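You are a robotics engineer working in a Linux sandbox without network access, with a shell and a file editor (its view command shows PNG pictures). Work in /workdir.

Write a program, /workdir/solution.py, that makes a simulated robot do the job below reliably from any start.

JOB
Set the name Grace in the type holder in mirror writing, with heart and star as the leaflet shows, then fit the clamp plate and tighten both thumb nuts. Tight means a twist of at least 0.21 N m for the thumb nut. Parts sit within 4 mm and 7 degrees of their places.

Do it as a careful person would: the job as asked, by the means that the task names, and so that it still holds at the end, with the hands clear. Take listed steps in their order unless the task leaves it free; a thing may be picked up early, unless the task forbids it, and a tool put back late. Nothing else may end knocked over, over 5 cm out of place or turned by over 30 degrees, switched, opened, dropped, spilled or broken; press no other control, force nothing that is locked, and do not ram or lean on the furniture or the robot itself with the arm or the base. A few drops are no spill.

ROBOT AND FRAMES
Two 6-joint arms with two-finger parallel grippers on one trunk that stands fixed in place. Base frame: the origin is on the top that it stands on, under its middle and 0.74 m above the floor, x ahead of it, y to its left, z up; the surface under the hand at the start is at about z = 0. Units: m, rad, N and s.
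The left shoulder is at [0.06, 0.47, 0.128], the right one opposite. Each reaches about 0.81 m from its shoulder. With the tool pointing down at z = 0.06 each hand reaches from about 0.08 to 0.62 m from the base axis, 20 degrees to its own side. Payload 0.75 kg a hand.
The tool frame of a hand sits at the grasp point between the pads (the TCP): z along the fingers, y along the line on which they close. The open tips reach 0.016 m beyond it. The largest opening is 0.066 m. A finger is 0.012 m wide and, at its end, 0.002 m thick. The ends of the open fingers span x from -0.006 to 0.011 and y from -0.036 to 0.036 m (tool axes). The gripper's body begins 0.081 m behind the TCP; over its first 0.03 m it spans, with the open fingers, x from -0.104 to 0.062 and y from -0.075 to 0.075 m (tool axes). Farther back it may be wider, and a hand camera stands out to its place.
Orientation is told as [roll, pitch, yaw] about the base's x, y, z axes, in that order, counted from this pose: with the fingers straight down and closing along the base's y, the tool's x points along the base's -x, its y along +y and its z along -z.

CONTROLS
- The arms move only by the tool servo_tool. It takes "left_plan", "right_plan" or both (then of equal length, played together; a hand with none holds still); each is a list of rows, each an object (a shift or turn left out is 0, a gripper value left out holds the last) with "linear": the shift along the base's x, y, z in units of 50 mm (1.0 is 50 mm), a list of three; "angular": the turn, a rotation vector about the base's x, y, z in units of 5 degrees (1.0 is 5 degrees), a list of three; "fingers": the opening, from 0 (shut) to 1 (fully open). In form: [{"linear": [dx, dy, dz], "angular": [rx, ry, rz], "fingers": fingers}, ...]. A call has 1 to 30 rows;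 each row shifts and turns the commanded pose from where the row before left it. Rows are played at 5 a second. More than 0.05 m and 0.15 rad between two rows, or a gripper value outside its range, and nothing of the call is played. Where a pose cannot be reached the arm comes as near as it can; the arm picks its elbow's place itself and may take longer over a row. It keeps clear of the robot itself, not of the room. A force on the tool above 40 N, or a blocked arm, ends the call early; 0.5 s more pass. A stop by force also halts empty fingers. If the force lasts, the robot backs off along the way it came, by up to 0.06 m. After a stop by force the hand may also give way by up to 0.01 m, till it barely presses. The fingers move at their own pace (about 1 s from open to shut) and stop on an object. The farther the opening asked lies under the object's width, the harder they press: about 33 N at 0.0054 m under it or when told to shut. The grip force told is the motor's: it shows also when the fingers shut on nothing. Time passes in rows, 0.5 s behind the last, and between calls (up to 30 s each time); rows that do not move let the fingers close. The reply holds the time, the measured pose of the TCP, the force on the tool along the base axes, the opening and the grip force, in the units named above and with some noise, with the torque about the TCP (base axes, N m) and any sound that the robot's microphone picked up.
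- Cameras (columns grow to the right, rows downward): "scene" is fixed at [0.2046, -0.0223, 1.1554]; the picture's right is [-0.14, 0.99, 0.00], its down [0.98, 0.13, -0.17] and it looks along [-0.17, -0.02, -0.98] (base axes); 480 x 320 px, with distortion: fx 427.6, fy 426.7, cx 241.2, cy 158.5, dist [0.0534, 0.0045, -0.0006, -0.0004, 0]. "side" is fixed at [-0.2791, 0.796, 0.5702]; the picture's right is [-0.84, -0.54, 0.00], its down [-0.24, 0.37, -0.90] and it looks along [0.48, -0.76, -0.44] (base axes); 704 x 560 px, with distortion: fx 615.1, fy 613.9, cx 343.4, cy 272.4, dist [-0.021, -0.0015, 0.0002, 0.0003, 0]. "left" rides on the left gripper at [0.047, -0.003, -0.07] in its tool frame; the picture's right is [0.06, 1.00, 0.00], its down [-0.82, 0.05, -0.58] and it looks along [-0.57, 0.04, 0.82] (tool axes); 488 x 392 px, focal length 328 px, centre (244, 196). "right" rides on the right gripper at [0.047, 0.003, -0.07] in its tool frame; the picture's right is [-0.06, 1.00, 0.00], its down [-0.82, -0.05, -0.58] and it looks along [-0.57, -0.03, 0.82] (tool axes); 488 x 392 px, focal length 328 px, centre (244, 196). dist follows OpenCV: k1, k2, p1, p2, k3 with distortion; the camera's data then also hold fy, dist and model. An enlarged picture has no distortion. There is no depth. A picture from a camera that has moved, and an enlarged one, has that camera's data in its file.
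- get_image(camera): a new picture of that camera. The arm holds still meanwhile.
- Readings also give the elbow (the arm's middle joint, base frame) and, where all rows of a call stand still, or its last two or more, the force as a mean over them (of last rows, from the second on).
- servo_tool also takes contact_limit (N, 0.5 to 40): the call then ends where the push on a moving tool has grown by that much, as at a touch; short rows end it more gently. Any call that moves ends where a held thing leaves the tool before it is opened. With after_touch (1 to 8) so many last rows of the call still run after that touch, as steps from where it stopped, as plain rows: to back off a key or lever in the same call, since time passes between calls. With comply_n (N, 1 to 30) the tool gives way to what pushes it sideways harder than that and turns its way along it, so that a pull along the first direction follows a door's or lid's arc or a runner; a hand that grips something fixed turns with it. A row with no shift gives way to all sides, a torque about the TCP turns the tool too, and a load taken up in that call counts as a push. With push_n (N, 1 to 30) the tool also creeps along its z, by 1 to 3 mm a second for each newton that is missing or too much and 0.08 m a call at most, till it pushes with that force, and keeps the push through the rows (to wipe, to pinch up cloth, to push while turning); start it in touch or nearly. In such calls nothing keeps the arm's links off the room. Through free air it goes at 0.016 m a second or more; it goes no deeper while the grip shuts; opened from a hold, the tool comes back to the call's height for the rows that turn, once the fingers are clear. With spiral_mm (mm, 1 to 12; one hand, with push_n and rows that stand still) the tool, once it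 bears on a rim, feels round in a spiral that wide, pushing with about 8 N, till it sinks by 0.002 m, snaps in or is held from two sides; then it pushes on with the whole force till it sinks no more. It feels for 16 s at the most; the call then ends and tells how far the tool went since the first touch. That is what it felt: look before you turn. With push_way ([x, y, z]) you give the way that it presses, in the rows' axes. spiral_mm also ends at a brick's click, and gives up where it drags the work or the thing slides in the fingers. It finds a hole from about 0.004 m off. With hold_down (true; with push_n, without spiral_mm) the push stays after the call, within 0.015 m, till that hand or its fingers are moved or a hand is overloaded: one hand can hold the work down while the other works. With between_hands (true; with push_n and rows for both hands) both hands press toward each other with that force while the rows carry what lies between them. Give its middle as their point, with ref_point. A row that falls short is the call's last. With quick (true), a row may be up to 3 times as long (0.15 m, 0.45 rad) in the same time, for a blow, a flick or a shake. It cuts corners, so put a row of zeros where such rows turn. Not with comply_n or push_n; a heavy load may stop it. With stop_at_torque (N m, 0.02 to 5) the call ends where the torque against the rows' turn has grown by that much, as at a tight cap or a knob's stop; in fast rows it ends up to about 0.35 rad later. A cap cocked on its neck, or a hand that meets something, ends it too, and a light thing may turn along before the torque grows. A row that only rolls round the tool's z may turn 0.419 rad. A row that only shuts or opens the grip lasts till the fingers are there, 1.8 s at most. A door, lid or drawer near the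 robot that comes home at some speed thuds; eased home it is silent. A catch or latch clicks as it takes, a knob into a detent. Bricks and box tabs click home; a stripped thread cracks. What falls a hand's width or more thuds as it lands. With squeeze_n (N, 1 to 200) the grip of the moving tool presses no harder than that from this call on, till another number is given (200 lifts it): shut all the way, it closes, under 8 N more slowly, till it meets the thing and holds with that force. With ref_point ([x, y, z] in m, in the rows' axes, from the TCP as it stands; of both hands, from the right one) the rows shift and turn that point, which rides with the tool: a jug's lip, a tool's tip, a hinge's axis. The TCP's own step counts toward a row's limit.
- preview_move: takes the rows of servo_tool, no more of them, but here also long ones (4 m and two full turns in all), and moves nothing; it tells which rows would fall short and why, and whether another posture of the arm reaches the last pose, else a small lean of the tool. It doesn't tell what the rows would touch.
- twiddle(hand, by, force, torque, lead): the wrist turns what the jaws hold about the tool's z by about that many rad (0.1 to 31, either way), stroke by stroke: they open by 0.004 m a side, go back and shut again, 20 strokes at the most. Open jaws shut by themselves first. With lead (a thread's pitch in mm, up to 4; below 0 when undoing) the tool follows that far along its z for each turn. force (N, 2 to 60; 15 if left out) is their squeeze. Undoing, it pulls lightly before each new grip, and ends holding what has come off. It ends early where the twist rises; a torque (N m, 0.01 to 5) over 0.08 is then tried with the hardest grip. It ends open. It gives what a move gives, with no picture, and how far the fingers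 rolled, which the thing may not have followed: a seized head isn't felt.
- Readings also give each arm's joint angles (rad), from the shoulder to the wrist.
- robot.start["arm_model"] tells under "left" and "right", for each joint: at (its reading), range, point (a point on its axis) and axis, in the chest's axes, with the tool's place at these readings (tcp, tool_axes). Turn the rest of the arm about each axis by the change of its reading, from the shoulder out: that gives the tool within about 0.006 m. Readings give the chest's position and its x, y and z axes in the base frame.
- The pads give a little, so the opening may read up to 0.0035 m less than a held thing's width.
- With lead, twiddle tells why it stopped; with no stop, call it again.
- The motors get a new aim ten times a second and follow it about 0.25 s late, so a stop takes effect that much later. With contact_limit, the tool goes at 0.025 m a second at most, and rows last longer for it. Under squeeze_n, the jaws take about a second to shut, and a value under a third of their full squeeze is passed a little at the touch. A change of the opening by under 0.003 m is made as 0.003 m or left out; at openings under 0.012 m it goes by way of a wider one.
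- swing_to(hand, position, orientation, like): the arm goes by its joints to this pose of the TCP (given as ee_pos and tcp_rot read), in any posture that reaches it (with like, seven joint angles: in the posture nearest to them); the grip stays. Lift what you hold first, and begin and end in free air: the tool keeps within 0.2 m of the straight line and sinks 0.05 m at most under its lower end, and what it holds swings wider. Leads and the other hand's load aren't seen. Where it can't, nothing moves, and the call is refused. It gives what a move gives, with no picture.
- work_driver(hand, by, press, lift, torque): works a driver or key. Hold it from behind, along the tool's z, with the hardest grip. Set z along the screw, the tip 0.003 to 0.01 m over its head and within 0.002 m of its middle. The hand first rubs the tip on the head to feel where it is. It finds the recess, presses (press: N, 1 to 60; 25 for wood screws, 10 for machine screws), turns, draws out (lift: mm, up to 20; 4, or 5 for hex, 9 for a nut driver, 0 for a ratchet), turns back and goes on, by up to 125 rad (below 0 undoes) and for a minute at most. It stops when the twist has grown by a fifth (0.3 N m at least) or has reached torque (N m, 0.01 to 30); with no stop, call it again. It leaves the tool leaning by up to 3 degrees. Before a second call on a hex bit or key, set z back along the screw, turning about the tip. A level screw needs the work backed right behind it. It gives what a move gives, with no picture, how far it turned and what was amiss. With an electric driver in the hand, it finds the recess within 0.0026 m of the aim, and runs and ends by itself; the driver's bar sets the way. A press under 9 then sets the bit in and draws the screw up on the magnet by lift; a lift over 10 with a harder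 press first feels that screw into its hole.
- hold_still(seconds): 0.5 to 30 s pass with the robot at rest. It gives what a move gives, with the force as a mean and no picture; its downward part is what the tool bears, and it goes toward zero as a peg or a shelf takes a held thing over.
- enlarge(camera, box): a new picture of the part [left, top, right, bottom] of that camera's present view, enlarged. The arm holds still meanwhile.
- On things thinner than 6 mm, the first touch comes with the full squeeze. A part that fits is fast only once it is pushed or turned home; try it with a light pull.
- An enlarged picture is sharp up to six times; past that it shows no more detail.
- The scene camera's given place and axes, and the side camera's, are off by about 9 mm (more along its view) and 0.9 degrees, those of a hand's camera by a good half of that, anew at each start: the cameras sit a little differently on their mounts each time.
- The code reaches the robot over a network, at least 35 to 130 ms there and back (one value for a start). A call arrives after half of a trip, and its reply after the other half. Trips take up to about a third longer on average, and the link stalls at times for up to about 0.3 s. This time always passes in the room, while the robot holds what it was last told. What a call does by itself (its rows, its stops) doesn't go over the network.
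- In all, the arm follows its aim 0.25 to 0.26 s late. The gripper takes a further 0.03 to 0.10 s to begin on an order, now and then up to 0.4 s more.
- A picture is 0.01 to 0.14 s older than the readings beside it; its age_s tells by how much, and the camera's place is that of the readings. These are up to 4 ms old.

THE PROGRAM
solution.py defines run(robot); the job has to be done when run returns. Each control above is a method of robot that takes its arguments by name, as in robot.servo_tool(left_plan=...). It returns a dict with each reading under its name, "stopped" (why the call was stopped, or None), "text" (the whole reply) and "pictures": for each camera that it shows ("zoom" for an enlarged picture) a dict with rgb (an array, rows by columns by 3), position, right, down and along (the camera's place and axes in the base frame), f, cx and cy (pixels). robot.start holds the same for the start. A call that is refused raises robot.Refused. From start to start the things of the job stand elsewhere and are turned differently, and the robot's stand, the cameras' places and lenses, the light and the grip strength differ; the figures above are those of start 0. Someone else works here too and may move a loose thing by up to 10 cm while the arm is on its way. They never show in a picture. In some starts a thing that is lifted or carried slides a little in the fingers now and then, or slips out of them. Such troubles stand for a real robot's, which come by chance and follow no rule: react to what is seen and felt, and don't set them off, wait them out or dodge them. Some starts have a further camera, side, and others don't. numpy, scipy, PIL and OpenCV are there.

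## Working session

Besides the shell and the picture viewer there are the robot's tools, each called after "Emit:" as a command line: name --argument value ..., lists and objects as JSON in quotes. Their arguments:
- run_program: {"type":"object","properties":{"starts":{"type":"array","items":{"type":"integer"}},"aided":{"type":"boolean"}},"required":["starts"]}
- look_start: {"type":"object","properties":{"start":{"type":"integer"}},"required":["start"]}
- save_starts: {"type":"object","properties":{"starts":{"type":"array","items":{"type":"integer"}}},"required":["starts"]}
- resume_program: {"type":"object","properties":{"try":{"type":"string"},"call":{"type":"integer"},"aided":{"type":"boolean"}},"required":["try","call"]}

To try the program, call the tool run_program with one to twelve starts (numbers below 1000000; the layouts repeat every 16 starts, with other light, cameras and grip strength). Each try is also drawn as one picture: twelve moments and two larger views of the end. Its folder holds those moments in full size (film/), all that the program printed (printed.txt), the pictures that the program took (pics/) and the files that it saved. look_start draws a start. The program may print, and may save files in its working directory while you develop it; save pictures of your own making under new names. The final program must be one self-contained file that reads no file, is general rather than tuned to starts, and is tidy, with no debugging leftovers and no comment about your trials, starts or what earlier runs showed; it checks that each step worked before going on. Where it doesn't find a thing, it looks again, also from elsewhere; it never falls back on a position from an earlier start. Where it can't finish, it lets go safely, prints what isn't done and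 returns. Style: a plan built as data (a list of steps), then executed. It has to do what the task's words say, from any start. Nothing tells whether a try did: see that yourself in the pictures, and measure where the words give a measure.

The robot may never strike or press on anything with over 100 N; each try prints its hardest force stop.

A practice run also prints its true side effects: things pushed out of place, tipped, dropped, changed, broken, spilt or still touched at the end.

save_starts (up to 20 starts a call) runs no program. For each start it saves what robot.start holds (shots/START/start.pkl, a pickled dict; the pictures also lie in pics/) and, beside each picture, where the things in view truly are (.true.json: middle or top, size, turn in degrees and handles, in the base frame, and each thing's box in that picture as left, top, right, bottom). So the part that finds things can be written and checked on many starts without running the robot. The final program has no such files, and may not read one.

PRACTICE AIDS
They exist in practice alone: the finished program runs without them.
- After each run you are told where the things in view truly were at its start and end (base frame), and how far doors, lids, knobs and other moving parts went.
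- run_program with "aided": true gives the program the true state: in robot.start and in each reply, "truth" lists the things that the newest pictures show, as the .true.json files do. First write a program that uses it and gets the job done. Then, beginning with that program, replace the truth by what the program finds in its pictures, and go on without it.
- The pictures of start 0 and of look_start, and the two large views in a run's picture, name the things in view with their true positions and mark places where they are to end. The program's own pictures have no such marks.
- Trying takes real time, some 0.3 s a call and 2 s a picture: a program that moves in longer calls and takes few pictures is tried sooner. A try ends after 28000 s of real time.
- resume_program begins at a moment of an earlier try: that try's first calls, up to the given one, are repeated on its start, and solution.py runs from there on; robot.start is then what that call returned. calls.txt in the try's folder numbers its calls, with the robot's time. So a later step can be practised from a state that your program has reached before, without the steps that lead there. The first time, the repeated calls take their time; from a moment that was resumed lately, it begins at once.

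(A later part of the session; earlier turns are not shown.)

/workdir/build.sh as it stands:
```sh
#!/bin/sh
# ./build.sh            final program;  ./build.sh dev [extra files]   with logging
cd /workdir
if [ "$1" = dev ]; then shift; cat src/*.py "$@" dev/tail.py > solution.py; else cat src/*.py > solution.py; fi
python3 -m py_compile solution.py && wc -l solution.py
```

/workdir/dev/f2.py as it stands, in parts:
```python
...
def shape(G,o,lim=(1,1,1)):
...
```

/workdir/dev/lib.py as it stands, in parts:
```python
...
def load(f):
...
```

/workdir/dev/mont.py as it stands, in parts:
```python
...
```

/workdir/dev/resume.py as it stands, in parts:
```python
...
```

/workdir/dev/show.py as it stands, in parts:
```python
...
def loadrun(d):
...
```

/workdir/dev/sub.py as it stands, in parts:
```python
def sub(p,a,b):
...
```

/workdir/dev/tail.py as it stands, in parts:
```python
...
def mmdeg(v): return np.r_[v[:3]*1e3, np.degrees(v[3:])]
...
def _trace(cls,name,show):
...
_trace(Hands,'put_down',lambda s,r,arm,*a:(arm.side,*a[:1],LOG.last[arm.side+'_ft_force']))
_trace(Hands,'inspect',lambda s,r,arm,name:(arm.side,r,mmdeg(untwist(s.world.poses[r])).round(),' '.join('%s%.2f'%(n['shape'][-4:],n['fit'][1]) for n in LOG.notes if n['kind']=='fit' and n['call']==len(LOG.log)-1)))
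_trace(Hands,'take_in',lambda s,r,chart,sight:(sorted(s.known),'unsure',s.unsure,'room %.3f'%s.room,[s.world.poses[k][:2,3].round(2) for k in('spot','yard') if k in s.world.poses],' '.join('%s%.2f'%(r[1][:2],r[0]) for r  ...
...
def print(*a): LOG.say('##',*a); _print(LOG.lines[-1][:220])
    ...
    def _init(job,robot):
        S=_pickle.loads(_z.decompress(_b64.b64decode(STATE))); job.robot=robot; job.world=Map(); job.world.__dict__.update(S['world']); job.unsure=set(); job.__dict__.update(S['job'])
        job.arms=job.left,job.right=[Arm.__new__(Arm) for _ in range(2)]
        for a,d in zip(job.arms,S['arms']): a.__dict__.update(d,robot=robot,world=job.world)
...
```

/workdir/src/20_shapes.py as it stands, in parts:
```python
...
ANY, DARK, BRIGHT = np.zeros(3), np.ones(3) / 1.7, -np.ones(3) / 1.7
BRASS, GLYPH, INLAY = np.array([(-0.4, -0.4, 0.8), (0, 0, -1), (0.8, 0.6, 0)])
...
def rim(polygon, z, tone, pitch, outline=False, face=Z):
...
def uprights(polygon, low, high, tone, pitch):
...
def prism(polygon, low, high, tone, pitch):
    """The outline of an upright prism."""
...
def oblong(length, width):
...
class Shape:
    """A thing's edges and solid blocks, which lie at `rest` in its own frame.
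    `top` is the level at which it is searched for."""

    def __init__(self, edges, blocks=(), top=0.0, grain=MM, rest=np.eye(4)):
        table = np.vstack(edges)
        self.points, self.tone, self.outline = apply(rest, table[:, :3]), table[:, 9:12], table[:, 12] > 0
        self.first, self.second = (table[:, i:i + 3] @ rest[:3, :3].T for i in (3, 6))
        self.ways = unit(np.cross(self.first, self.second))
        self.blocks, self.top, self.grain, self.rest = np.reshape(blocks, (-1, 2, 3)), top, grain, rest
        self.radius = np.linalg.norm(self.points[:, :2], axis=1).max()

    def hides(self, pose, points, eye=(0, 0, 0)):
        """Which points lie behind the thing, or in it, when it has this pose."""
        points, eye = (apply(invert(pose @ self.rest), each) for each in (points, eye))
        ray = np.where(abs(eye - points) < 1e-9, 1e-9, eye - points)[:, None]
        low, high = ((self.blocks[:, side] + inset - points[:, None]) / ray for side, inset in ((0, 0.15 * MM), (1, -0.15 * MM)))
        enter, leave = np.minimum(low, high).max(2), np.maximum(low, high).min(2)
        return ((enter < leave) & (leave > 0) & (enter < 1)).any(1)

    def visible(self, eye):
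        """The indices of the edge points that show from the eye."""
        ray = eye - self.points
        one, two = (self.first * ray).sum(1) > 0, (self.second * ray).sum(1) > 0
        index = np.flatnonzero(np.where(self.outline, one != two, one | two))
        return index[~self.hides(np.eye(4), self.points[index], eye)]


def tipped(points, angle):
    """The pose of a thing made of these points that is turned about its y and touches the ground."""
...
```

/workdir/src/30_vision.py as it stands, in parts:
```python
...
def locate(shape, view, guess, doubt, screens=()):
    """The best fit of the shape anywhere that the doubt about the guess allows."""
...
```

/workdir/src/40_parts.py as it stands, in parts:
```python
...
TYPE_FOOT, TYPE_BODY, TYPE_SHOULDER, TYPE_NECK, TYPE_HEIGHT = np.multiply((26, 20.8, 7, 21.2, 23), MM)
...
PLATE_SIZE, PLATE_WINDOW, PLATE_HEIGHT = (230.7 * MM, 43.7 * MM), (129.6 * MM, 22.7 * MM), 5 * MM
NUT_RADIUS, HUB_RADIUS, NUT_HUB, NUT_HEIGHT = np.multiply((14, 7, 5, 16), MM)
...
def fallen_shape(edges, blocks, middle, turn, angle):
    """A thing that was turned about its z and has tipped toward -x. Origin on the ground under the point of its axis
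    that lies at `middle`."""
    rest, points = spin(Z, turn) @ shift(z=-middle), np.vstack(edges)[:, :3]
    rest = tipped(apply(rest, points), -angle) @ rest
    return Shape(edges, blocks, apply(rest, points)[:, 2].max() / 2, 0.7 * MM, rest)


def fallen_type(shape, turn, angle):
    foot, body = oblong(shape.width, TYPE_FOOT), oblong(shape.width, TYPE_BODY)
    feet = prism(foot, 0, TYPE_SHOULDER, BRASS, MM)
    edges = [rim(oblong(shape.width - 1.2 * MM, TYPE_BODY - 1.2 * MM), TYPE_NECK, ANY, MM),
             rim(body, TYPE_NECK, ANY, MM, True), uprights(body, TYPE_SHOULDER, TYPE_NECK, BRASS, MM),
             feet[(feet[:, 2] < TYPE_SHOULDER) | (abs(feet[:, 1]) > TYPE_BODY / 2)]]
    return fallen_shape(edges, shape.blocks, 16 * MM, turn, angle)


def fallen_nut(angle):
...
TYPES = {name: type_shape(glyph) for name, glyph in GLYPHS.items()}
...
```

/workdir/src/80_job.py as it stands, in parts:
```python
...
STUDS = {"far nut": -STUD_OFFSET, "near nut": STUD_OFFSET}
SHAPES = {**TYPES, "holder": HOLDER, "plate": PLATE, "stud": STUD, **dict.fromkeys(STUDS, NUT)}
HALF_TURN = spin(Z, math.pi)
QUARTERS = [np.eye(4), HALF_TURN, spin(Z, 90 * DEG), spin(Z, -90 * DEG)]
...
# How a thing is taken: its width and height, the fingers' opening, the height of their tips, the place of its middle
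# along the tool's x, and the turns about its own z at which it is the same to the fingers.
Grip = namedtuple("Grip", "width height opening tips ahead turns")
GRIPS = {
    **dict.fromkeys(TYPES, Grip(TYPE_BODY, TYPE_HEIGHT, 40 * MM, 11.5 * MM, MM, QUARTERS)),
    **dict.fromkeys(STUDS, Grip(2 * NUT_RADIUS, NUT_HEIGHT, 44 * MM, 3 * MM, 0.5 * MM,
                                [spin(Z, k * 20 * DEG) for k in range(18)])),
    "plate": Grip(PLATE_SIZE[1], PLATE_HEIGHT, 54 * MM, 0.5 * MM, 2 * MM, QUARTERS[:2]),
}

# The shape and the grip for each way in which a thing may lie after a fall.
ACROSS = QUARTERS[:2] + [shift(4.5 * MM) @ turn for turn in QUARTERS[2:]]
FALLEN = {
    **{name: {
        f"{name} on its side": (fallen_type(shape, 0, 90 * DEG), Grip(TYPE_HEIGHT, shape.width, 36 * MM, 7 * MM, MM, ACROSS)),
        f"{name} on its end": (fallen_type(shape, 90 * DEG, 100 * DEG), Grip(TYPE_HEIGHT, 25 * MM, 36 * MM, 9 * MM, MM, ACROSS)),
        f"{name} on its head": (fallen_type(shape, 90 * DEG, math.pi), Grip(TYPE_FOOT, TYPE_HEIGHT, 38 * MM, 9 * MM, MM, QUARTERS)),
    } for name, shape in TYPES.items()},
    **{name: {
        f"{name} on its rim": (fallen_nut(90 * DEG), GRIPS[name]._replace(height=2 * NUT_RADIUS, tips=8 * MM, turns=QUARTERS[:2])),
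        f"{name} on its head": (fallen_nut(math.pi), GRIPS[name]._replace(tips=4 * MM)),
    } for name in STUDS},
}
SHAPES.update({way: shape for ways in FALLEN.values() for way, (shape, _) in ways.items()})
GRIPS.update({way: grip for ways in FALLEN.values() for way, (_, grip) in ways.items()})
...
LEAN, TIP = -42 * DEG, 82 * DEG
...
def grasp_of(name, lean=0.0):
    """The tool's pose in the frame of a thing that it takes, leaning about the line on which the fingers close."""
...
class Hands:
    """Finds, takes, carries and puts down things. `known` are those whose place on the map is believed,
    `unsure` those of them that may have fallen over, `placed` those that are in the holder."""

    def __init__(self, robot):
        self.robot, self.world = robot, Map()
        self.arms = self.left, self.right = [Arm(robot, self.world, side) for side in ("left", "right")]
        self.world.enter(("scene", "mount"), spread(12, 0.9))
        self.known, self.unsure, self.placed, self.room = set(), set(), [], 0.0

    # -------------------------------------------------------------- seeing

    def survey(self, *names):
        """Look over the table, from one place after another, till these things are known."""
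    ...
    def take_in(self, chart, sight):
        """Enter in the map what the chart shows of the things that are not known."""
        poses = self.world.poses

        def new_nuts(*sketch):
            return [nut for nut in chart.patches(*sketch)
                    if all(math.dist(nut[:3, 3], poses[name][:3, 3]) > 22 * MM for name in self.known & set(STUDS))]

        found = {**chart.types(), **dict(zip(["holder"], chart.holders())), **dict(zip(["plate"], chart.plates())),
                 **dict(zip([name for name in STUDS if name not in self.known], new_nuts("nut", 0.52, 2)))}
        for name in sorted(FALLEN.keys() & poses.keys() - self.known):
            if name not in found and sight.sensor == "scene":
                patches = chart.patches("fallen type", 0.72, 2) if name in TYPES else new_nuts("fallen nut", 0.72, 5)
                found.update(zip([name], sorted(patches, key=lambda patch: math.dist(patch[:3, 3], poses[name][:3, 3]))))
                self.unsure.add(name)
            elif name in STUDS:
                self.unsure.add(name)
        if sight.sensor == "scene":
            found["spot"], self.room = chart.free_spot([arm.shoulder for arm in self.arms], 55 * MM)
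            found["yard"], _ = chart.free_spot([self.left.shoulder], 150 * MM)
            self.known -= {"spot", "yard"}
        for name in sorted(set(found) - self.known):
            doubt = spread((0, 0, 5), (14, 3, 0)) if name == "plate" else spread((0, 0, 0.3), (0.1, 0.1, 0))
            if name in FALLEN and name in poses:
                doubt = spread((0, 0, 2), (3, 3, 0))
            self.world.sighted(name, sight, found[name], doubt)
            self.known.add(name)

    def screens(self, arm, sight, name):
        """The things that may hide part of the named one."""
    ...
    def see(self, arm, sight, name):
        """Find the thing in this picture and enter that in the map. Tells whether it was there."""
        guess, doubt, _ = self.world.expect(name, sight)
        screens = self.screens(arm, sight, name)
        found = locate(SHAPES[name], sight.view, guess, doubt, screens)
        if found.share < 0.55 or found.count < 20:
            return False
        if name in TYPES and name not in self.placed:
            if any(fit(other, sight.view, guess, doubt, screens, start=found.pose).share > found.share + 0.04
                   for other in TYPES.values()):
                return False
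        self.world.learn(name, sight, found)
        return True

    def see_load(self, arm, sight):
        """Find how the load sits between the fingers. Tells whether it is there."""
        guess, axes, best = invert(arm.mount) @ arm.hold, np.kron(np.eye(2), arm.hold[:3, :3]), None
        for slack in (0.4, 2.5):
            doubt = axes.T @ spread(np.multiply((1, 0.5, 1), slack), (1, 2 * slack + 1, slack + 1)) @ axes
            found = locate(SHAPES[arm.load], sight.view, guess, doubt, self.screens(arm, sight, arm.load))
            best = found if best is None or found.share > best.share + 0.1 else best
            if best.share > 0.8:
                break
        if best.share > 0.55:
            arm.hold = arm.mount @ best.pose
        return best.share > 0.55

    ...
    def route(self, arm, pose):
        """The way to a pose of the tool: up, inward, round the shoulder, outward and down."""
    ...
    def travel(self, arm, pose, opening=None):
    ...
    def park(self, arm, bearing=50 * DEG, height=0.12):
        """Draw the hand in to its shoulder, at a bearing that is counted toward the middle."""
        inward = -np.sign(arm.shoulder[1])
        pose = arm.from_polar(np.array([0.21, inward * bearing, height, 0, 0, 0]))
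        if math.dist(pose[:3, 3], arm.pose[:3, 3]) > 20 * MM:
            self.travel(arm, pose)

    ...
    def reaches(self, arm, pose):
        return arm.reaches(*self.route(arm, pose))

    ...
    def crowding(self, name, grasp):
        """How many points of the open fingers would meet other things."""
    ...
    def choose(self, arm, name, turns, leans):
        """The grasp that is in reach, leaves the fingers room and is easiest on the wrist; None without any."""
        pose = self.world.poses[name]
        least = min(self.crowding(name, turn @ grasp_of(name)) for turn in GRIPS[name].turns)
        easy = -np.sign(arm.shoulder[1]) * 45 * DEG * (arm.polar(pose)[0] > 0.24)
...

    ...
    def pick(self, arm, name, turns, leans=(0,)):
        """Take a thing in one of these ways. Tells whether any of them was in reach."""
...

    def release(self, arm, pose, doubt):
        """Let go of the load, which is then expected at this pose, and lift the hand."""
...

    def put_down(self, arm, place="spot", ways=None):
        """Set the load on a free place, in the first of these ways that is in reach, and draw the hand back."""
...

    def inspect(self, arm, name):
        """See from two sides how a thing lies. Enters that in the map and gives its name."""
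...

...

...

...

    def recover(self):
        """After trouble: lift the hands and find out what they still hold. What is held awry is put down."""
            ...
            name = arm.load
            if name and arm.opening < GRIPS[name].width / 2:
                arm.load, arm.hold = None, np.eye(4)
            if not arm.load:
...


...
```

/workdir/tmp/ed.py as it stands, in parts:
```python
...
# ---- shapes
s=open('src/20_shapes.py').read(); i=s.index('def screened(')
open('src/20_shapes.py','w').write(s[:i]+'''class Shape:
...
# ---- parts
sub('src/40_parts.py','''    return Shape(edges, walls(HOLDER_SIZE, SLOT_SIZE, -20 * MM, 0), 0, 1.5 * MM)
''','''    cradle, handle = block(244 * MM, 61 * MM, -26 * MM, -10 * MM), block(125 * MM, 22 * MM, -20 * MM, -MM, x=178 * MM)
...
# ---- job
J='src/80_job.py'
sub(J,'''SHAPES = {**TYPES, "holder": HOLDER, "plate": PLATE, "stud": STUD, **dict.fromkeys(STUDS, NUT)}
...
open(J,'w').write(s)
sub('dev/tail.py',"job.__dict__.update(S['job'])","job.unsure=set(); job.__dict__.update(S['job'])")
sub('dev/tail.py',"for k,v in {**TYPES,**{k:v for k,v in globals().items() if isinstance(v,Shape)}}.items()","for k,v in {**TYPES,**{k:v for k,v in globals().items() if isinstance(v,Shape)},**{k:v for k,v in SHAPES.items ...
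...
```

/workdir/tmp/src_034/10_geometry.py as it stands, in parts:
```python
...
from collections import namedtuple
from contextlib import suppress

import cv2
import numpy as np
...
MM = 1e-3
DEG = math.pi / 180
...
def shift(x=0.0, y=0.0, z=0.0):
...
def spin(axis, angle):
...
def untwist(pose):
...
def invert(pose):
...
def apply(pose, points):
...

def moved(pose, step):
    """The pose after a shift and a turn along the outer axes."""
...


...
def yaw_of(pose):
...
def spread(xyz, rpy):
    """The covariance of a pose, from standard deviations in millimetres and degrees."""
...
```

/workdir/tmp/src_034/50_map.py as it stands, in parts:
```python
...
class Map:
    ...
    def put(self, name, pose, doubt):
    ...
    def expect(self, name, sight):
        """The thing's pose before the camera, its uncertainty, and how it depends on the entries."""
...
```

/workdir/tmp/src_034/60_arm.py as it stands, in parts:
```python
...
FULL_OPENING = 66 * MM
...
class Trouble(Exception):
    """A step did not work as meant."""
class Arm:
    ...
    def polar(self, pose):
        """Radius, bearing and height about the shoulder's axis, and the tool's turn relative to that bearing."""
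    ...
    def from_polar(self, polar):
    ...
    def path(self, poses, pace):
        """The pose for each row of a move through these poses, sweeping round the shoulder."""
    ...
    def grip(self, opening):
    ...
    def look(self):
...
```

View /workdir/tmp/a.png

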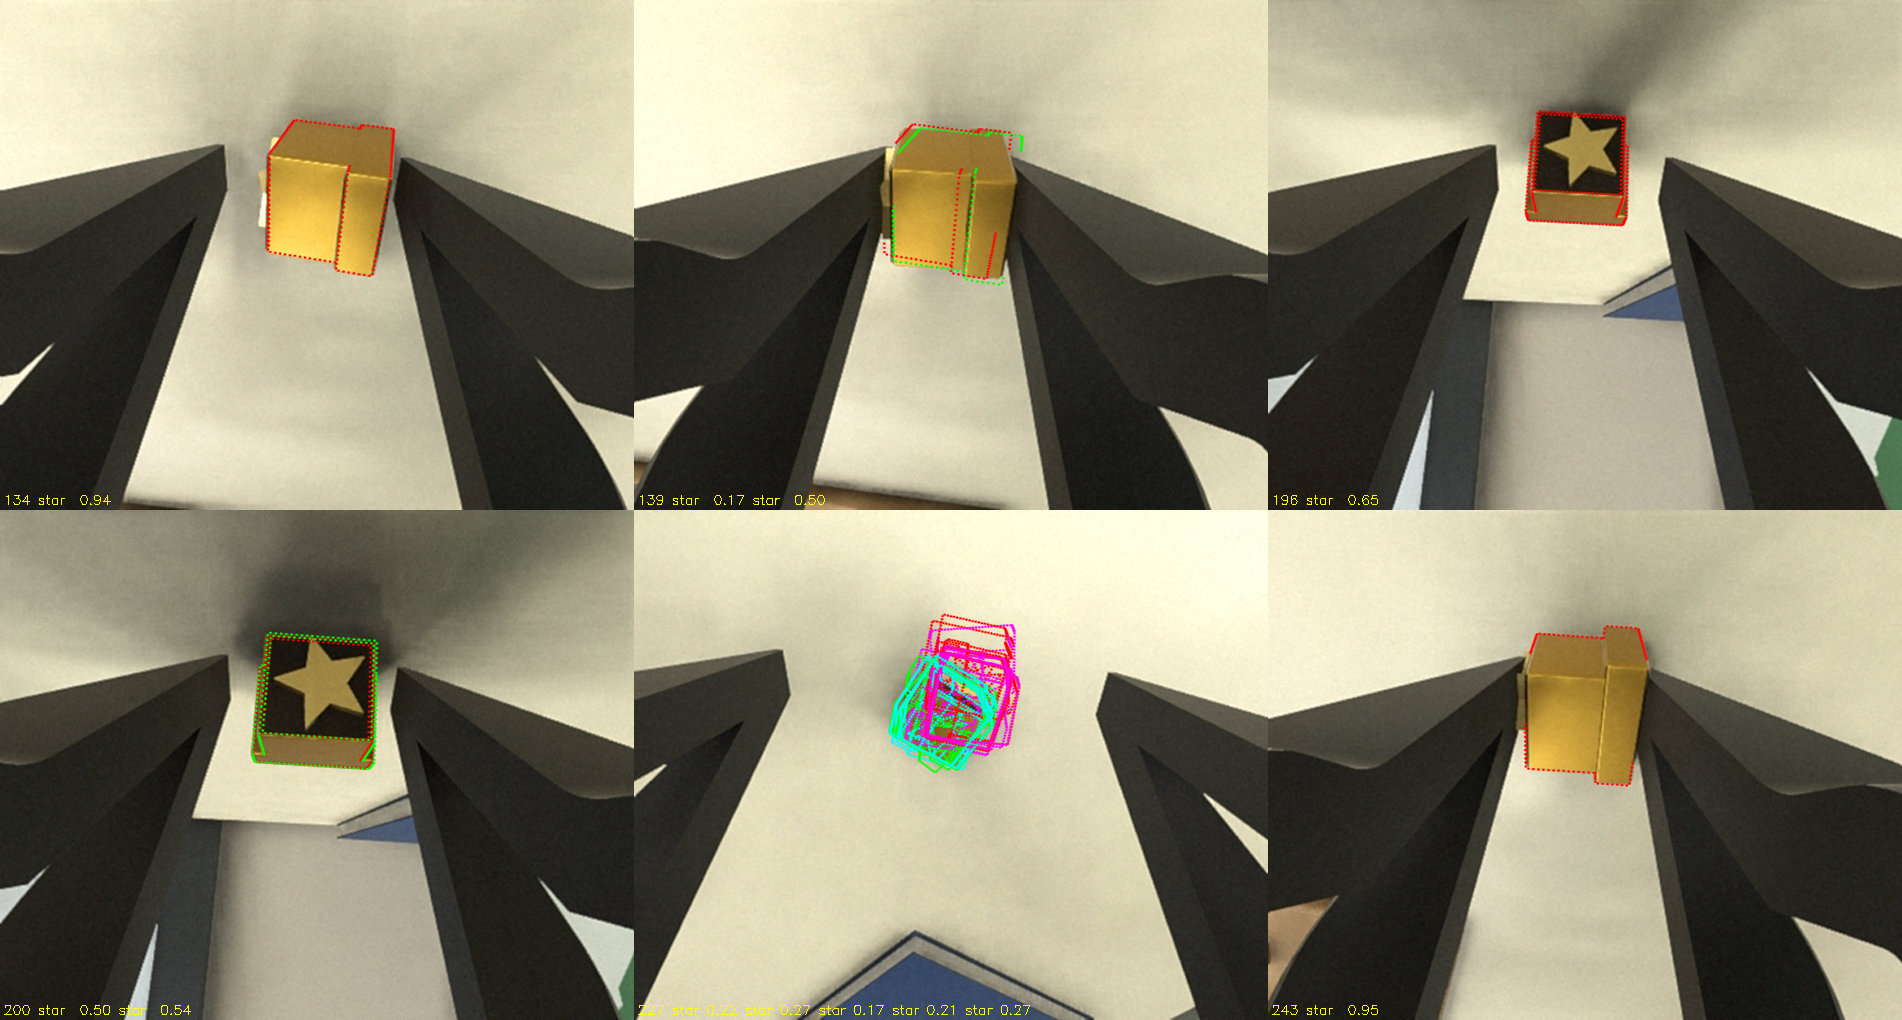

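```bash
cd /workdir && cat dev/lib.py dev/show.py dev/refit.py dev/sub.py
```

```text
import sys,os,glob,json,pickle,time
sys.path.insert(0,'/workdir/dev')
for _f in sorted(glob.glob('/workdir/src/*.py')): exec(compile(open(_f).read(),_f,'exec'))
from mont import mont
np.set_printoptions(precision=2,suppress=True,linewidth=200)
def shot(f):
    j=json.load(open(f[:-4]+'.json')); j['rgb']=np.ascontiguousarray(cv2.imread(f)[:,:,::-1]); return j
def load(f):
    v=View(shot(f)); v.name=f; return v
def draw(v,items,scale=1,text='',screens=()):
    im=cv2.resize(np.ascontiguousarray(v.rgb[:,:,::-1]),None,fx=scale,fy=scale,interpolation=cv2.INTER_CUBIC)
    for k,(sh,pose) in enumerate(items):
        _,px,n=v.trace(sh,pose,screens)
        for u in px: cv2.circle(im,tuple(np.round(((u+.5)*scale-.5)*16).astype(int)),11,[(0,0,255),(0,255,0),(255,0,255),(255,255,0)][k%4],-1,cv2.LINE_AA,4)
    cv2.putText(im,text,(3,im.shape[0]-6),0,.45,(0,255,255),1); return im
def mmdeg(v): return np.r_[v[:3]*1e3,np.degrees(v[3:])]
# python3 dev/show.py RUN [first last [scale cols]] : list fits; overlay pictures
from lib import *
def getshape(n): return SHAPES[n] if n in SHAPES else globals()[n]
def loadrun(d):
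    L,N=pickle.load(open(d+'/log.pkl','rb')); F=[f for f in sorted(glob.glob(d+'/pics/*.png'),key=lambda f:int(os.path.basename(f).split('_')[0])) if not os.path.basename(f).startswith('000')]
    I=[i for i,l in enumerate(L) if l[0] in('get_image','enlarge') and 'refused' not in l[2]]
    return L,[n for n in N if isinstance(n,dict) and n['kind']=='fit'],dict(zip(I,F[-len(I):]))
if __name__=='__main__':
    d=glob.glob('runs/'+sys.argv[1]+'*')[0]; L,N,P=loadrun(d); a,b=(int(sys.argv[2]),int(sys.argv[3])) if len(sys.argv)>3 else (0,9999)
    sc=float(sys.argv[4]) if len(sys.argv)>4 else 1; cols=int(sys.argv[5]) if len(sys.argv)>5 else 4; ims=[]
    for i in sorted(P):
        if not a<=i<=b: continue
        v=load(P[i]); ns=[n for n in N if n['call']==i]
        if ns: v.clear=cv2.imdecode(ns[0]['clear'],0)
        im=cv2.resize(np.ascontiguousarray(v.rgb[:,:,::-1]),None,fx=sc,fy=sc,interpolation=cv2.INTER_CUBIC)
        for k,n in enumerate(ns):
            f=Fit(*n['fit']); print(i,n['shape'],round(f.share,2),f.count,mmdeg(untwist(invert(n['guess'])@f.pose)),'sig',mmdeg(np.sqrt(np.diag(n['doubt']))).round(1),round(n['cpu'],1))
            _,px,_=v.trace(getshape(n['shape']),f.pose,[(getshape(s),p) for s,p in n['screens']])
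            for u in px: cv2.circle(im,tuple(np.round(((u+.5)*sc-.5)*16).astype(int)),10,[(0,0,255),(0,255,0),(255,0,255),(255,255,0)][k%4],-1,cv2.LINE_AA,4)
        cv2.putText(im,'%d '%i+' '.join('%s %.2f'%(n['shape'],n['fit'][1]) for n in ns[:5]),(3,im.shape[0]-6),0,.45,(0,255,255),1); ims.append(im)
    if ims: mont(ims[:16],'tmp/a.png',cols,1)
# python3 dev/refit.py RUN SHAPE : repeat the logged fits with the present models
from lib import *
from show import loadrun,getshape
L,N,P=loadrun(glob.glob('runs/'+sys.argv[1]+'*')[0])
for n in N:
    if n['shape']!=sys.argv[2]: continue
    v=load(P[n['call']]); v.clear=cv2.imdecode(n['clear'],0)
    f=locate(getshape(n['shape']),v,n['guess'],n['doubt'],[(getshape(s),p) for s,p in n['screens']]); print(n['call'],round(n['fit'][1],2),round(f.share,2),f.count,mmdeg(untwist(invert(n['fit'][0])@f.pose)))
def sub(p,a,b):
    p='/workdir/'+p; s=open(p).read(); assert s.count(a)==1,(p,s.count(a),a); open(p,'w').write(s.replace(a,b))
```

```bash
cd /workdir && cat > dev/u1.py <<'E'
from lib import *
from show import loadrun,getshape
L,N,P=loadrun(glob.glob('runs/035*')[0])
def mk(shape,turn,angle,inner,outer,glyph=False):
    foot, body = oblong(shape.width, TYPE_FOOT), oblong(shape.width, TYPE_BODY)
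    feet = prism(foot, 0, TYPE_SHOULDER, BRASS, MM)
    edges = [uprights(body, TYPE_SHOULDER, TYPE_NECK, BRASS, MM), feet[(feet[:, 2] < TYPE_SHOULDER) | (abs(feet[:, 1]) > TYPE_BODY / 2)]]
    if inner is not None: edges.append(rim(oblong(shape.width - 1.2 * MM, TYPE_BODY - 1.2 * MM), TYPE_NECK, inner, MM))
    if outer is not None: edges.append(rim(body, TYPE_NECK, outer, MM, True))
    if glyph: edges += [rim(loop, TYPE_HEIGHT, GLYPH, MM) for loop in shape.loops]
    return fallen_shape(edges, shape.blocks, 16 * MM, turn, angle)
A={'side':(0,90*DEG),'end':(90*DEG,100*DEG),'head':(90*DEG,math.pi)}
V=[(ANY,ANY),(INLAY,BRASS),(INLAY,ANY),(INLAY,None),(None,BRASS),(None,ANY)]
from collections import Counter
cnt=Counter(n['call'] for n in N)
for n in N:
    if ' on its ' not in n['shape'] or (cnt[n['call']]>3): continue
    v=load(P[n['call']]); v.clear=cv2.imdecode(n['clear'],0); w=n['shape'].split()[-1]
    print(n['call'],w,[round(locate(mk(TYPES['star'],*A[w],*t),v,n['guess'],n['doubt']).share,2) for t in V],[round(locate(mk(TYPES['star'],A[w][0]+k,A[w][1],INLAY,BRASS,True),v,n['guess'],n['doubt']).share,2) for k in (0,math.pi)])
E
python3 dev/u1.py
```

```text
69 head [0.93, 0.93, 0.93, 0.93, 0.93, 0.93] [0.91, 0.91]
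71 head [0.79, 0.8, 0.79, 0.79, 0.8, 0.79] [0.79, 0.79]
73 head [0.86, 0.86, 0.86, 0.83, 0.86, 0.86] [0.86, 0.86]
76 head [0.77, 0.77, 0.77, 0.71, 0.77, 0.77] [0.59, 0.59]
76 head [0.77, 0.77, 0.77, 0.71, 0.77, 0.77] [0.77, 0.77]
80 head [0.74, 0.75, 0.74, 0.69, 0.75, 0.74] [0.6, 0.6]
80 head [0.75, 0.75, 0.75, 0.68, 0.75, 0.75] [0.75, 0.75]
87 head [0.87, 0.89, 0.87, 0.88, 0.89, 0.87] [0.91, 0.92]
89 head [0.99, 0.99, 0.99, 0.98, 0.99, 0.99] [0.96, 0.97]
91 head [0.99, 0.99, 0.99, 0.99, 0.99, 0.99] [0.22, 0.22]
93 head [0.87, 0.84, 0.87, 0.85, 0.84, 0.87] [0.89, 0.92]
95 head [0.87, 0.91, 0.87, 0.95, 0.91, 0.87] [0.21, 0.21]
98 head [0.87, 0.94, 0.87, 0.93, 0.94, 0.87] [0.17, 0.18]
101 head [0.79, 0.95, 0.79, 0.94, 0.95, 0.79] [0.53, 0.53]
101 head [0.96, 0.95, 0.96, 0.94, 0.95, 0.96] [0.9, 0.92]
130 end [0.72, 0.64, 0.74, 0.81, 0.78, 0.69] [0.64, 0.65]
132 end [0.76, 0.83, 0.76, 0.74, 0.95, 0.77] [0.74, 0.81]
134 end [0.94, 0.85, 0.81, 0.84, 0.95, 0.88] [0.76, 0.83]
136 end [0.93, 0.84, 0.83, 0.82, 0.94, 0.9] [0.75, 0.81]
139 end [0.17, 0.29, 0.16, 0.29, 0.23, 0.17] [0.29, 0.29]
139 end [0.5, 0.42, 0.41, 0.46, 0.44, 0.41] [0.48, 0.42]
141 end [0.14, 0.21, 0.14, 0.32, 0.22, 0.12] [0.21, 0.21]
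141 end [0.51, 0.4, 0.49, 0.41, 0.45, 0.44] [0.4, 0.4]
174 side [0.92, 0.76, 0.89, 0.95, 0.99, 0.96] [0.63, 0.67]
176 side [0.93, 0.74, 0.94, 0.97, 0.91, 0.97] [0.59, 0.6]
178 side [0.88, 0.68, 0.88, 0.88, 0.82, 0.91] [0.56, 0.59]
180 side [0.94, 0.69, 0.91, 0.9, 0.9, 0.96] [0.57, 0.6]
183 side [0.95, 0.77, 0.95, 0.99, 0.91, 0.95] [0.77, 0.77]
186 side [0.97, 0.79, 0.97, 1.0, 0.95, 0.97] [0.79, 0.78]
194 side [0.81, 0.6, 0.81, 0.78, 0.51, 0.92] [0.47, 0.63]
196 side [0.65, 0.55, 0.64, 0.63, 0.49, 0.88] [0.46, 0.65]
198 side [0.63, 0.45, 0.62, 0.55, 0.4, 0.82] [0.37, 0.44]
200 side [0.5, 0.43, 0.5, 0.52, 0.41, 0.6] [0.36, 0.5]
200 side [0.54, 0.51, 0.55, 0.57, 0.5, 0.66] [0.43, 0.65]
230 side [0.93, 0.75, 0.95, 0.96, 1.0, 0.96] [0.62, 0.71]
232 side [0.97, 0.81, 0.97, 0.99, 0.93, 0.97] [0.63, 0.66]
234 side [0.95, 0.71, 0.94, 0.93, 0.93, 0.97] [0.59, 0.65]
236 side [0.96, 0.71, 0.95, 0.96, 0.77, 0.95] [0.58, 0.65]
238 side [0.96, 0.68, 0.93, 0.92, 0.65, 0.96] [0.57, 0.62]
240 side [0.96, 0.75, 0.97, 0.98, 0.68, 0.96] [0.63, 0.69]
243 side [0.95, 0.77, 0.94, 0.96, 0.98, 0.96] [0.75, 0.76]
246 side [0.93, 0.75, 0.94, 0.96, 0.98, 0.95] [0.76, 0.75]
253 side [0.79, 0.64, 0.8, 0.84, 0.56, 0.91] [0.49, 0.69]
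255 side [0.81, 0.64, 0.81, 0.84, 0.56, 0.9] [0.52, 0.71]
258 side [0.74, 0.53, 0.74, 0.69, 0.55, 0.88] [0.42, 0.58]
261 side [0.74, 0.59, 0.75, 0.78, 0.58, 0.9] [0.47, 0.67]
264 side [0.72, 0.5, 0.73, 0.67, 0.55, 0.88] [0.41, 0.54]
267 side [0.72, 0.49, 0.72, 0.64, 0.58, 0.91] [0.4, 0.53]
297 side [0.93, 0.75, 0.96, 0.96, 1.0, 0.96] [0.62, 0.67]
299 side [0.97, 0.81, 0.97, 0.99, 0.96, 0.97] [0.64, 0.67]
301 side [0.96, 0.73, 0.98, 0.99, 0.69, 0.97] [0.61, 0.66]
303 side [0.97, 0.74, 0.97, 0.96, 0.79, 0.96] [0.63, 0.7]
305 side [0.97, 0.75, 0.97, 0.97, 0.68, 0.96] [0.63, 0.69]
308 side [0.96, 0.76, 0.96, 0.98, 0.95, 0.96] [0.75, 0.75]
311 side [0.96, 0.77, 0.96, 0.99, 0.96, 0.97] [0.77, 0.77]
319 side [0.79, 0.59, 0.8, 0.76, 0.54, 0.88] [0.47, 0.66]
321 side [0.65, 0.56, 0.65, 0.68, 0.51, 0.85] [0.45, 0.62]
323 side [0.46, 0.39, 0.46, 0.46, 0.32, 0.57] [0.32, 0.43]
323 side [0.51, 0.53, 0.51, 0.52, 0.4, 0.58] [0.42, 0.61]
353 side [0.96, 0.76, 0.97, 0.99, 0.99, 0.98] [0.65, 0.68]
355 side [0.97, 0.76, 0.97, 0.99, 0.95, 0.96] [0.64, 0.69]
357 side [0.95, 0.71, 0.94, 0.93, 0.9, 0.98] [0.6, 0.65]
360 side [0.97, 0.8, 0.96, 0.99, 0.97, 0.96] [0.79, 0.86]
363 side [0.97, 0.79, 0.97, 0.98, 0.95, 0.97] [0.78, 0.78]
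370 side [0.78, 0.64, 0.79, 0.81, 0.56, 0.9] [0.51, 0.69]
372 side [0.78, 0.59, 0.78, 0.8, 0.55, 0.88] [0.47, 0.68]
375 side [0.7, 0.5, 0.69, 0.69, 0.55, 0.87] [0.39, 0.6]
378 side [0.67, 0.49, 0.66, 0.65, 0.53, 0.84] [0.39, 0.54]
381 side [0.68, 0.51, 0.68, 0.66, 0.52, 0.87] [0.41, 0.5]
384 side [0.68, 0.53, 0.67, 0.68, 0.53, 0.85] [0.43, 0.61]
```

```bash
cd /workdir && python3 - <<'E'
import sys; sys.path.insert(0,'dev')
from sub import sub
sub('src/40_parts.py','''    edges = [rim(oblong(shape.width - 1.2 * MM, TYPE_BODY - 1.2 * MM), TYPE_NECK, ANY, MM),
             rim(body, TYPE_NECK, ANY, MM, True), uprights(body, TYPE_SHOULDER, TYPE_NECK, BRASS, MM),''','''    edges = [rim(body, TYPE_NECK, ANY, MM, True), uprights(body, TYPE_SHOULDER, TYPE_NECK, BRASS, MM),''')
sub('src/40_parts.py','''    return Shape(edges, blocks, apply(rest, points)[:, 2].max() / 2, 0.7 * MM, rest)''','''    return Shape(edges, blocks, apply(rest, points)[:, 2].max() / 2, 0.7 * MM, rest, enough=0.45)''')
sub('src/20_shapes.py','''    `top` is the level at which it is searched for."""

    def __init__(self, edges, blocks=(), top=0.0, grain=MM, rest=np.eye(4)):''','''    `top` is the level at which it is searched for, `enough` the share of its edges by which it is recognised."""

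    def __init__(self, edges, blocks=(), top=0.0, grain=MM, rest=np.eye(4), enough=0.55):''')
sub('src/20_shapes.py','''        self.radius = np.linalg.norm(self.points[:, :2], axis=1).max()''','''        self.radius, self.enough = np.linalg.norm(self.points[:, :2], axis=1).max(), enough''')
J='src/80_job.py'
sub(J,"if found.share < 0.55 or found.count < 20:","if found.share < SHAPES[name].enough or found.count < 20:")
sub(J,'''        if best.share > 0.55:
            arm.hold = arm.mount @ best.pose
        return best.share > 0.55''','''        if best.share < SHAPES[arm.load].enough:
            return False
        arm.hold = arm.mount @ best.pose
        return True''')
sub(J,'''# along the tool's x, and the turns about its own z at which it is the same to the fingers.
Grip = namedtuple("Grip", "width height opening tips ahead turns")
GRIPS = {
    **dict.fromkeys(TYPES, Grip(TYPE_BODY, TYPE_HEIGHT, 40 * MM, 11.5 * MM, MM, QUARTERS)),
    **dict.fromkeys(STUDS, Grip(2 * NUT_RADIUS, NUT_HEIGHT, 44 * MM, 3 * MM, 0.5 * MM,
                                [spin(Z, k * 20 * DEG) for k in range(18)])),
    "plate": Grip(PLATE_SIZE[1], PLATE_HEIGHT, 54 * MM, 0.5 * MM, 2 * MM, QUARTERS[:2]),
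}

# The shape and the grip for each way in which a thing may lie after a fall.
ACROSS = QUARTERS[:2] + [shift(4.5 * MM) @ turn for turn in QUARTERS[2:]]
FALLEN = {
    **{name: {
        f"{name} on its side": (fallen_type(shape, 0, 90 * DEG), Grip(TYPE_HEIGHT, shape.width, 36 * MM, 7 * MM, MM, ACROSS)),
        f"{name} on its end": (fallen_type(shape, 90 * DEG, 100 * DEG), Grip(TYPE_HEIGHT, 25 * MM, 36 * MM, 9 * MM, MM, ACROSS)),
        f"{name} on its head": (fallen_type(shape, 90 * DEG, math.pi), Grip(TYPE_FOOT, TYPE_HEIGHT, 38 * MM, 9 * MM, MM, QUARTERS)),
    } for name, shape in TYPES.items()},
    **{name: {
        f"{name} on its rim": (fallen_nut(90 * DEG), GRIPS[name]._replace(height=2 * NUT_RADIUS, tips=8 * MM, turns=QUARTERS[:2])),
        f"{name} on its head": (fallen_nut(math.pi), GRIPS[name]._replace(tips=4 * MM)),
    } for name in STUDS},
}
''','''# along the tool's x, the turns about its own z at which it is the same to the fingers, and those of a grasp across it.
Grip = namedtuple("Grip", "width height opening tips ahead turns across", defaults=(MM, QUARTERS[:2], ()))
GRIPS = {
    **dict.fromkeys(TYPES, Grip(TYPE_BODY, TYPE_HEIGHT, 40 * MM, 11.5 * MM, across=QUARTERS[2:])),
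    **dict.fromkeys(STUDS, Grip(2 * NUT_RADIUS, NUT_HEIGHT, 44 * MM, 3 * MM, 0.5 * MM,
                                [spin(Z, k * 20 * DEG) for k in range(18)])),
    "plate": Grip(PLATE_SIZE[1], PLATE_HEIGHT, 54 * MM, 0.5 * MM, 2 * MM),
}


def ways_to_lie(name):
    """The shape and the grip for each way in which a type or a nut may lie after a fall."""
    if name in STUDS:
        return {"rim": (fallen_nut(90 * DEG), GRIPS[name]._replace(height=2 * NUT_RADIUS, tips=8 * MM, turns=QUARTERS[:2])),
                "head": (fallen_nut(math.pi), GRIPS[name]._replace(tips=4 * MM))}
    shape, slope = TYPES[name], 10 * DEG
    flat, sloping = ([base @ turn for turn in QUARTERS[2:]] for base in (shift(4.5 * MM), shift(6.5 * MM) @ spin(Y, -slope)))
    return {"side": (fallen_type(shape, 0, 90 * DEG), Grip(TYPE_HEIGHT, shape.width, 36 * MM, 7 * MM, across=flat)),
            "end": (fallen_type(shape, 90 * DEG, 90 * DEG + slope), Grip(TYPE_HEIGHT, 25 * MM, 36 * MM, 9 * MM, across=sloping)),
            "head": (fallen_type(shape, 90 * DEG, math.pi), Grip(TYPE_FOOT, TYPE_HEIGHT, 38 * MM, 9 * MM, across=QUARTERS[2:]))}


FALLEN = {name: {f"{name} on its {part}": way for part, way in ways_to_lie(name).items()} for name in (*TYPES, *STUDS)}
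''')
E
python3 - <<'E'
import sys; sys.path.insert(0,'/workdir/dev')
from lib import *
for w in FALLEN['star']:
    s=SHAPES[w]; print(w, (s.points.min(0)*1e3).round(1),(s.points.max(0)*1e3).round(1)); print((s.rest).round(3))
    g=GRIPS[w]
    for t in g.across:
        h=invert(t@grasp_of(w))@s.rest
        print('   type foot/head in tool', apply(h,[[0,0,0],[0,0,.023]])*1e3, h[:3,2].round(2))
E
```

```text
star on its side [ -5.2 -13.    0. ] [16.  13.  20.4]
[[ 0.    0.   -1.    0.02]
 [ 0.    1.    0.    0.  ]
 [ 1.    0.    0.    0.01]
 [ 0.    0.    0.    1.  ]]
   type foot/head in tool [[  1.   -11.5   13.55]
 [  1.    11.5   13.55]] [ 0.  1. -0.]
   type foot/head in tool [[  1.    11.5   13.55]
 [  1.   -11.5   13.55]] [ 0. -1. -0.]
star on its end [ -6.9 -10.2   0. ] [18.  10.2 26.8]
[[-0.    0.17 -0.98  0.02]
 [ 1.    0.    0.    0.  ]
 [ 0.   -0.98 -0.17  0.01]
 [ 0.    0.    0.    1.  ]]
   type foot/head in tool [[  1.   -11.55  13.55]
 [  1.    11.45  13.55]] [ 0.  1. -0.]
   type foot/head in tool [[  1.    11.55  13.55]
 [  1.   -11.45  13.55]] [ 0. -1. -0.]
star on its head [-13.  -10.2   0. ] [13.  10.2 21.2]
[[-0.    1.   -0.    0.  ]
 [ 1.    0.    0.    0.  ]
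 [ 0.   -0.   -1.    0.02]
 [ 0.    0.    0.    1.  ]]
   type foot/head in tool [[ 1.   -0.    4.55]
 [ 1.    0.   27.55]] [0. 0. 1.]
   type foot/head in tool [[ 1.    0.    4.55]
 [ 1.   -0.   27.55]] [ 0. -0.  1.]
```

```bash
cd /workdir && python3 - <<'E'
import sys; sys.path.insert(0,'dev')
from sub import sub
J='src/80_job.py'
sub('src/10_geometry.py','from contextlib import suppress\n','from contextlib import suppress\nfrom itertools import product\n')
sub(J,'''        return arm.reaches(*self.route(arm, pose))''','''        return arm.reaches(*self.route(arm, pose @ shift(z=-60 * MM)), pose)''')
sub(J,'''        pose = self.world.poses[name]
        least = min(self.crowding(name, turn @ grasp_of(name)) for turn in GRIPS[name].turns)''','''        pose, grip = self.world.poses[name], GRIPS[name]
        least = min(self.crowding(name, turn @ grasp_of(name)) for turn in (*grip.turns, *grip.across))''')
sub(J,'''    def release(self, arm, pose, doubt):''','''    def take(self, name):
        """Take a thing in the plainest way that either arm manages. Gives that arm."""
        for turns, leans, arm in product((GRIPS[name].turns, GRIPS[name].across), ((0,), (20, -20)), self.arms):
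            if self.pick(arm, name, turns, leans):
                return arm
        self.known.discard(name)
        raise Trouble(f"{name} is out of reach")

    def release(self, arm, pose, doubt):''')
s=open(J).read()
a=s.index('    def inspect(self, arm, name):'); b=s.index('    def recover(self):')
s=s[:a]+'''    def inspect(self, name):
        """See from two sides how a thing lies. Enters that in the map and gives its name."""
        world, sights = self.world, []
        arm = min(self.arms, key=lambda arm: arm.polar(world.poses[name])[0])
        radius, bearing, height = arm.polar(world.poses[name])[:3]
        for yaw in (-55 * DEG, 55 * DEG):
            above = arm.from_polar(np.array([radius, bearing, height + 75 * MM, 0, 0, yaw]))
            self.travel(arm, above @ shift(25 * MM), FULL_OPENING)
            sights.append(arm.look())
        self.park(arm)

        def trial(way, turn):
            pose, share = world.poses[name] @ turn, 0.0
            for sight, doubt in zip(sights, (world.expect(name, sights[0])[1] + spread((5, 5, 0), (0, 0, 18)), spread(2.5, 3))):
                camera = world.camera(sight)
                found = locate(SHAPES[way], sight.view, invert(camera) @ pose, doubt, self.screens(arm, sight, name))
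                pose, share = camera @ found.pose, share + found.share / 2
            return share, way, pose

        share, way, pose = max((trial(*each) for each in product((name, *FALLEN[name]), QUARTERS)), key=lambda each: each[0])
        self.known.discard(name)
        self.unsure.discard(name)
        if share < 0.55:
            self.barren.append(world.poses[name])
            raise Trouble(f"it is not clear how {name} lies")
        world.put(way, pose, spread((3, 3, 1.5), 2))
        return way

    def stand_up(self, name):
        """If a thing has fallen over, take it one stage nearer to standing: the right hand brings it to the free spot,
        the left one carries it to the yard, where the hand has room to lean, and tips it there toward its foot."""
        way = self.inspect(name)
        if way == name:
            self.known.add(name)
        elif self.take(way) is self.right:
            self.put_down(self.right)
        else:
            arm, yard, tips = self.left, self.world.poses["yard"], GRIPS[way].tips
            leaning = shift(3.5 * MM, 0, tips + MM) @ spin(Y, LEAN) @ shift(z=-tips)
            yaws = [spin(Z, arm.polar(yard)[1] - yaw_of(yard) + yaw * DEG) for yaw in (90, -90, 45, -45, 0)]
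            self.put_down(arm, "yard", [yaw for yaw in yaws if self.reaches(arm, yard @ yaw @ leaning @ grasp_of(way))])
            if self.pick(arm, way, [leaning]):
                self.put_down(arm, "yard", [yaw @ tipped(SHAPES[way].points, TIP) for yaw in yaws])

    def fetch(self, name):
        """Get a thing into the right hand, held as it is to be fitted. What that hand cannot take so
        goes to the free spot first."""
        fitting = [HALF_TURN] if name in TYPES else GRIPS[name].turns, (0, -20, 20) if name == "plate" else (0,)
        if self.right.load == name:
            return
        for arm in self.arms:
            if arm.load:
                self.put_down(arm)
        self.survey(name, "holder", "spot")
        for _ in range(5):
            if name in self.unsure:
                self.stand_up(name)
                self.survey(name)
        if name in self.unsure:
            raise Trouble(f"{name} does not stand up")
        self.park(self.left)
        if not self.pick(self.right, name, *fitting):
            self.park(self.right)
            self.put_down(self.take(name))
            if not self.pick(self.right, name, *fitting):
                self.known.discard("spot")
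                raise Trouble(f"{name} is out of reach where it was put")

'''+s[b:]
open(J,'w').write(s)
sub(J,'''        self.known, self.unsure, self.placed, self.room = set(), set(), [], 0.0''','''        self.known, self.unsure, self.placed, self.barren, self.room = set(), set(), [], [], 0.0''')
sub(J,'''    `unsure` those of them that may have fallen over, `placed` those that are in the holder."""''','''    `unsure` those of them that may have fallen over, `placed` those that are in the holder.
    `barren` are the places where a fallen thing was looked for in vain."""''')
sub(J,'''        for name in sorted(FALLEN.keys() & poses.keys() - self.known):
            if name not in found and sight.sensor == "scene":
                patches = chart.patches("fallen type", 0.72, 2) if name in TYPES else new_nuts("fallen nut", 0.72, 5)
                found.update(zip([name], sorted(patches, key=lambda patch: math.dist(patch[:3, 3], poses[name][:3, 3]))))
                self.unsure.add(name)
            elif name in STUDS:
                self.unsure.add(name)
''','''        lost = FALLEN.keys() & poses.keys() - self.known
        for name in sorted(lost - found.keys()) * (sight.sensor == "scene"):
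            patches = chart.patches("fallen type", 0.72, 2) if name in TYPES else new_nuts("fallen nut", 0.72, 5)
            patches.sort(key=lambda patch: apart(patch, poses[name]) + sum(apart(patch, bare) < 25 * MM for bare in self.barren))
            found.update(zip([name], patches))
            self.unsure.update([name][:len(patches)])
        self.unsure |= lost & found.keys() & STUDS.keys()
''')
sub(J,'''if all(math.dist(nut[:3, 3], poses[name][:3, 3]) > 22 * MM for name in self.known & set(STUDS))]''','''if all(apart(nut, poses[name]) > 22 * MM for name in self.known & set(STUDS))]''')
sub(J,'''        if math.dist(pose[:3, 3], arm.pose[:3, 3]) > 20 * MM:''','''        if apart(pose, arm.pose) > 20 * MM:''')
sub(J,'''            if name and arm.opening < GRIPS[name].width / 2:
                arm.load, arm.hold = None, np.eye(4)''','''            if name and arm.opening < GRIPS[name].width / 2:
                self.world.poses[name], arm.load, arm.hold = arm.pose @ arm.hold, None, np.eye(4)''')
sub('src/10_geometry.py','''def moved(pose, step):''','''def apart(one, other):
    return math.dist(one[:3, 3], other[:3, 3])


def moved(pose, step):''')
sub('dev/tail.py',"_trace(Hands,'inspect',lambda s,r,arm,name:(arm.side,r,mmdeg(untwist(s.world.poses[r])).round(),' '.join('%s%.2f'%(n['shape'][-4:],n['fit'][1]) for n in LOG.notes if n['kind']=='fit' and n['call']==len(LOG.log)-1)))",
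"""def _best():
    N=[n for n in LOG.notes if n['kind']=='fit' and n['call']==len(LOG.log)-1]; b={}
    for x,y in zip(N[::2],N[1::2]): b[x['shape'][-4:]]=max(b.get(x['shape'][-4:],(0,)),(round((x['fit'][1]+y['fit'][1])/2,2),round(x['fit'][1],2),round(y['fit'][1],2)))
    return b
_trace(Hands,'inspect',lambda s,r,name:(r,mmdeg(untwist(s.world.poses[r])).round(),_best()))""")
sub('dev/tail.py',"job.unsure=set(); ","job.unsure=set(); job.barren=[]; ")
E
python3 - <<'E'
import sys; sys.path.insert(0,'/workdir/dev')
from lib import *
box=np.array([(x,y,z) for x in(-104,62) for y in (-75,75) for z in(-81,-111)])*MM
for nm in ('E','star','near nut'):
  for w in FALLEN[nm]:
    g=GRIPS[w]; tips=g.tips
    leaning = shift(3.5 * MM, 0, tips + MM) @ spin(Y, LEAN) @ shift(z=-tips)
    T=leaning@grasp_of(w); T2=tipped(SHAPES[w].points,TIP)@T
    tip=np.array([(7.85,0,16.75),(-2.1,0,16.75)])*MM
    print(w,'tips',(apply(T,tip)[:,[0,2]]*1e3).round(1).tolist(),'box',(apply(T,box)[:,2].min()*1e3).round(),'| tipped',(apply(T2,tip)[:,[0,2]]*1e3).round(1).tolist(),(apply(T2,box)[:,2].min()*1e3).round(), 'extent',(SHAPES[w].points[:,[0,2]].min(0)*1e3).round(1),(SHAPES[w].points[:,[0,2]].max(0)*1e3).round(1))
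E
```

```text
E on its side tips [[-1.6, 3.4], [5.8, 10.1]] box 40.0 | tipped [[3.2, 17.9], [10.8, 11.5]] 21.0 extent [-5.2  0. ] [16. 15.]
E on its end tips [[-1.6, 5.4], [5.8, 12.1]] box 42.0 | tipped [[5.1, 20.0], [12.8, 13.6]] 23.0 extent [-6.9  0. ] [18.  26.8]
E on its head tips [[-1.6, 5.4], [5.8, 12.1]] box 42.0 | tipped [[5.1, 13.2], [12.8, 6.8]] 16.0 extent [-13.   0.] [13.  21.2]
star on its side tips [[-1.6, 3.4], [5.8, 10.1]] box 40.0 | tipped [[3.2, 17.9], [10.8, 11.5]] 21.0 extent [-5.2  0. ] [16.  20.4]
star on its end tips [[-1.6, 5.4], [5.8, 12.1]] box 42.0 | tipped [[5.1, 20.0], [12.8, 13.6]] 23.0 extent [-6.9  0. ] [18.  26.8]
star on its head tips [[-1.6, 5.4], [5.8, 12.1]] box 42.0 | tipped [[5.1, 13.2], [12.8, 6.8]] 16.0 extent [-13.   0.] [13.  21.2]
near nut on its rim tips [[-2.0, 4.1], [5.4, 10.7]] box 40.0 | tipped [[3.8, 12.0], [11.4, 5.6]] 15.0 extent [-5.5  0. ] [10.5 27.5]
near nut on its head tips [[-2.0, 0.1], [5.4, 6.7]] box 36.0 | tipped [[-0.2, 15.5], [7.4, 9.1]] 18.0 extent [-13.8   0. ] [13.8 16. ]
```

```bash
cd /workdir && python3 - <<'E'
import sys; sys.path.insert(0,'dev')
from sub import sub
sub('src/80_job.py','GRIPS[name]._replace(tips=4 * MM))}','GRIPS[name]._replace(tips=6 * MM))}')
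E
python3 dev/resume.py 034_start103 "set the type star" "set the type star"
```

```text
1601 solution.py
resume 034_start103 27
```

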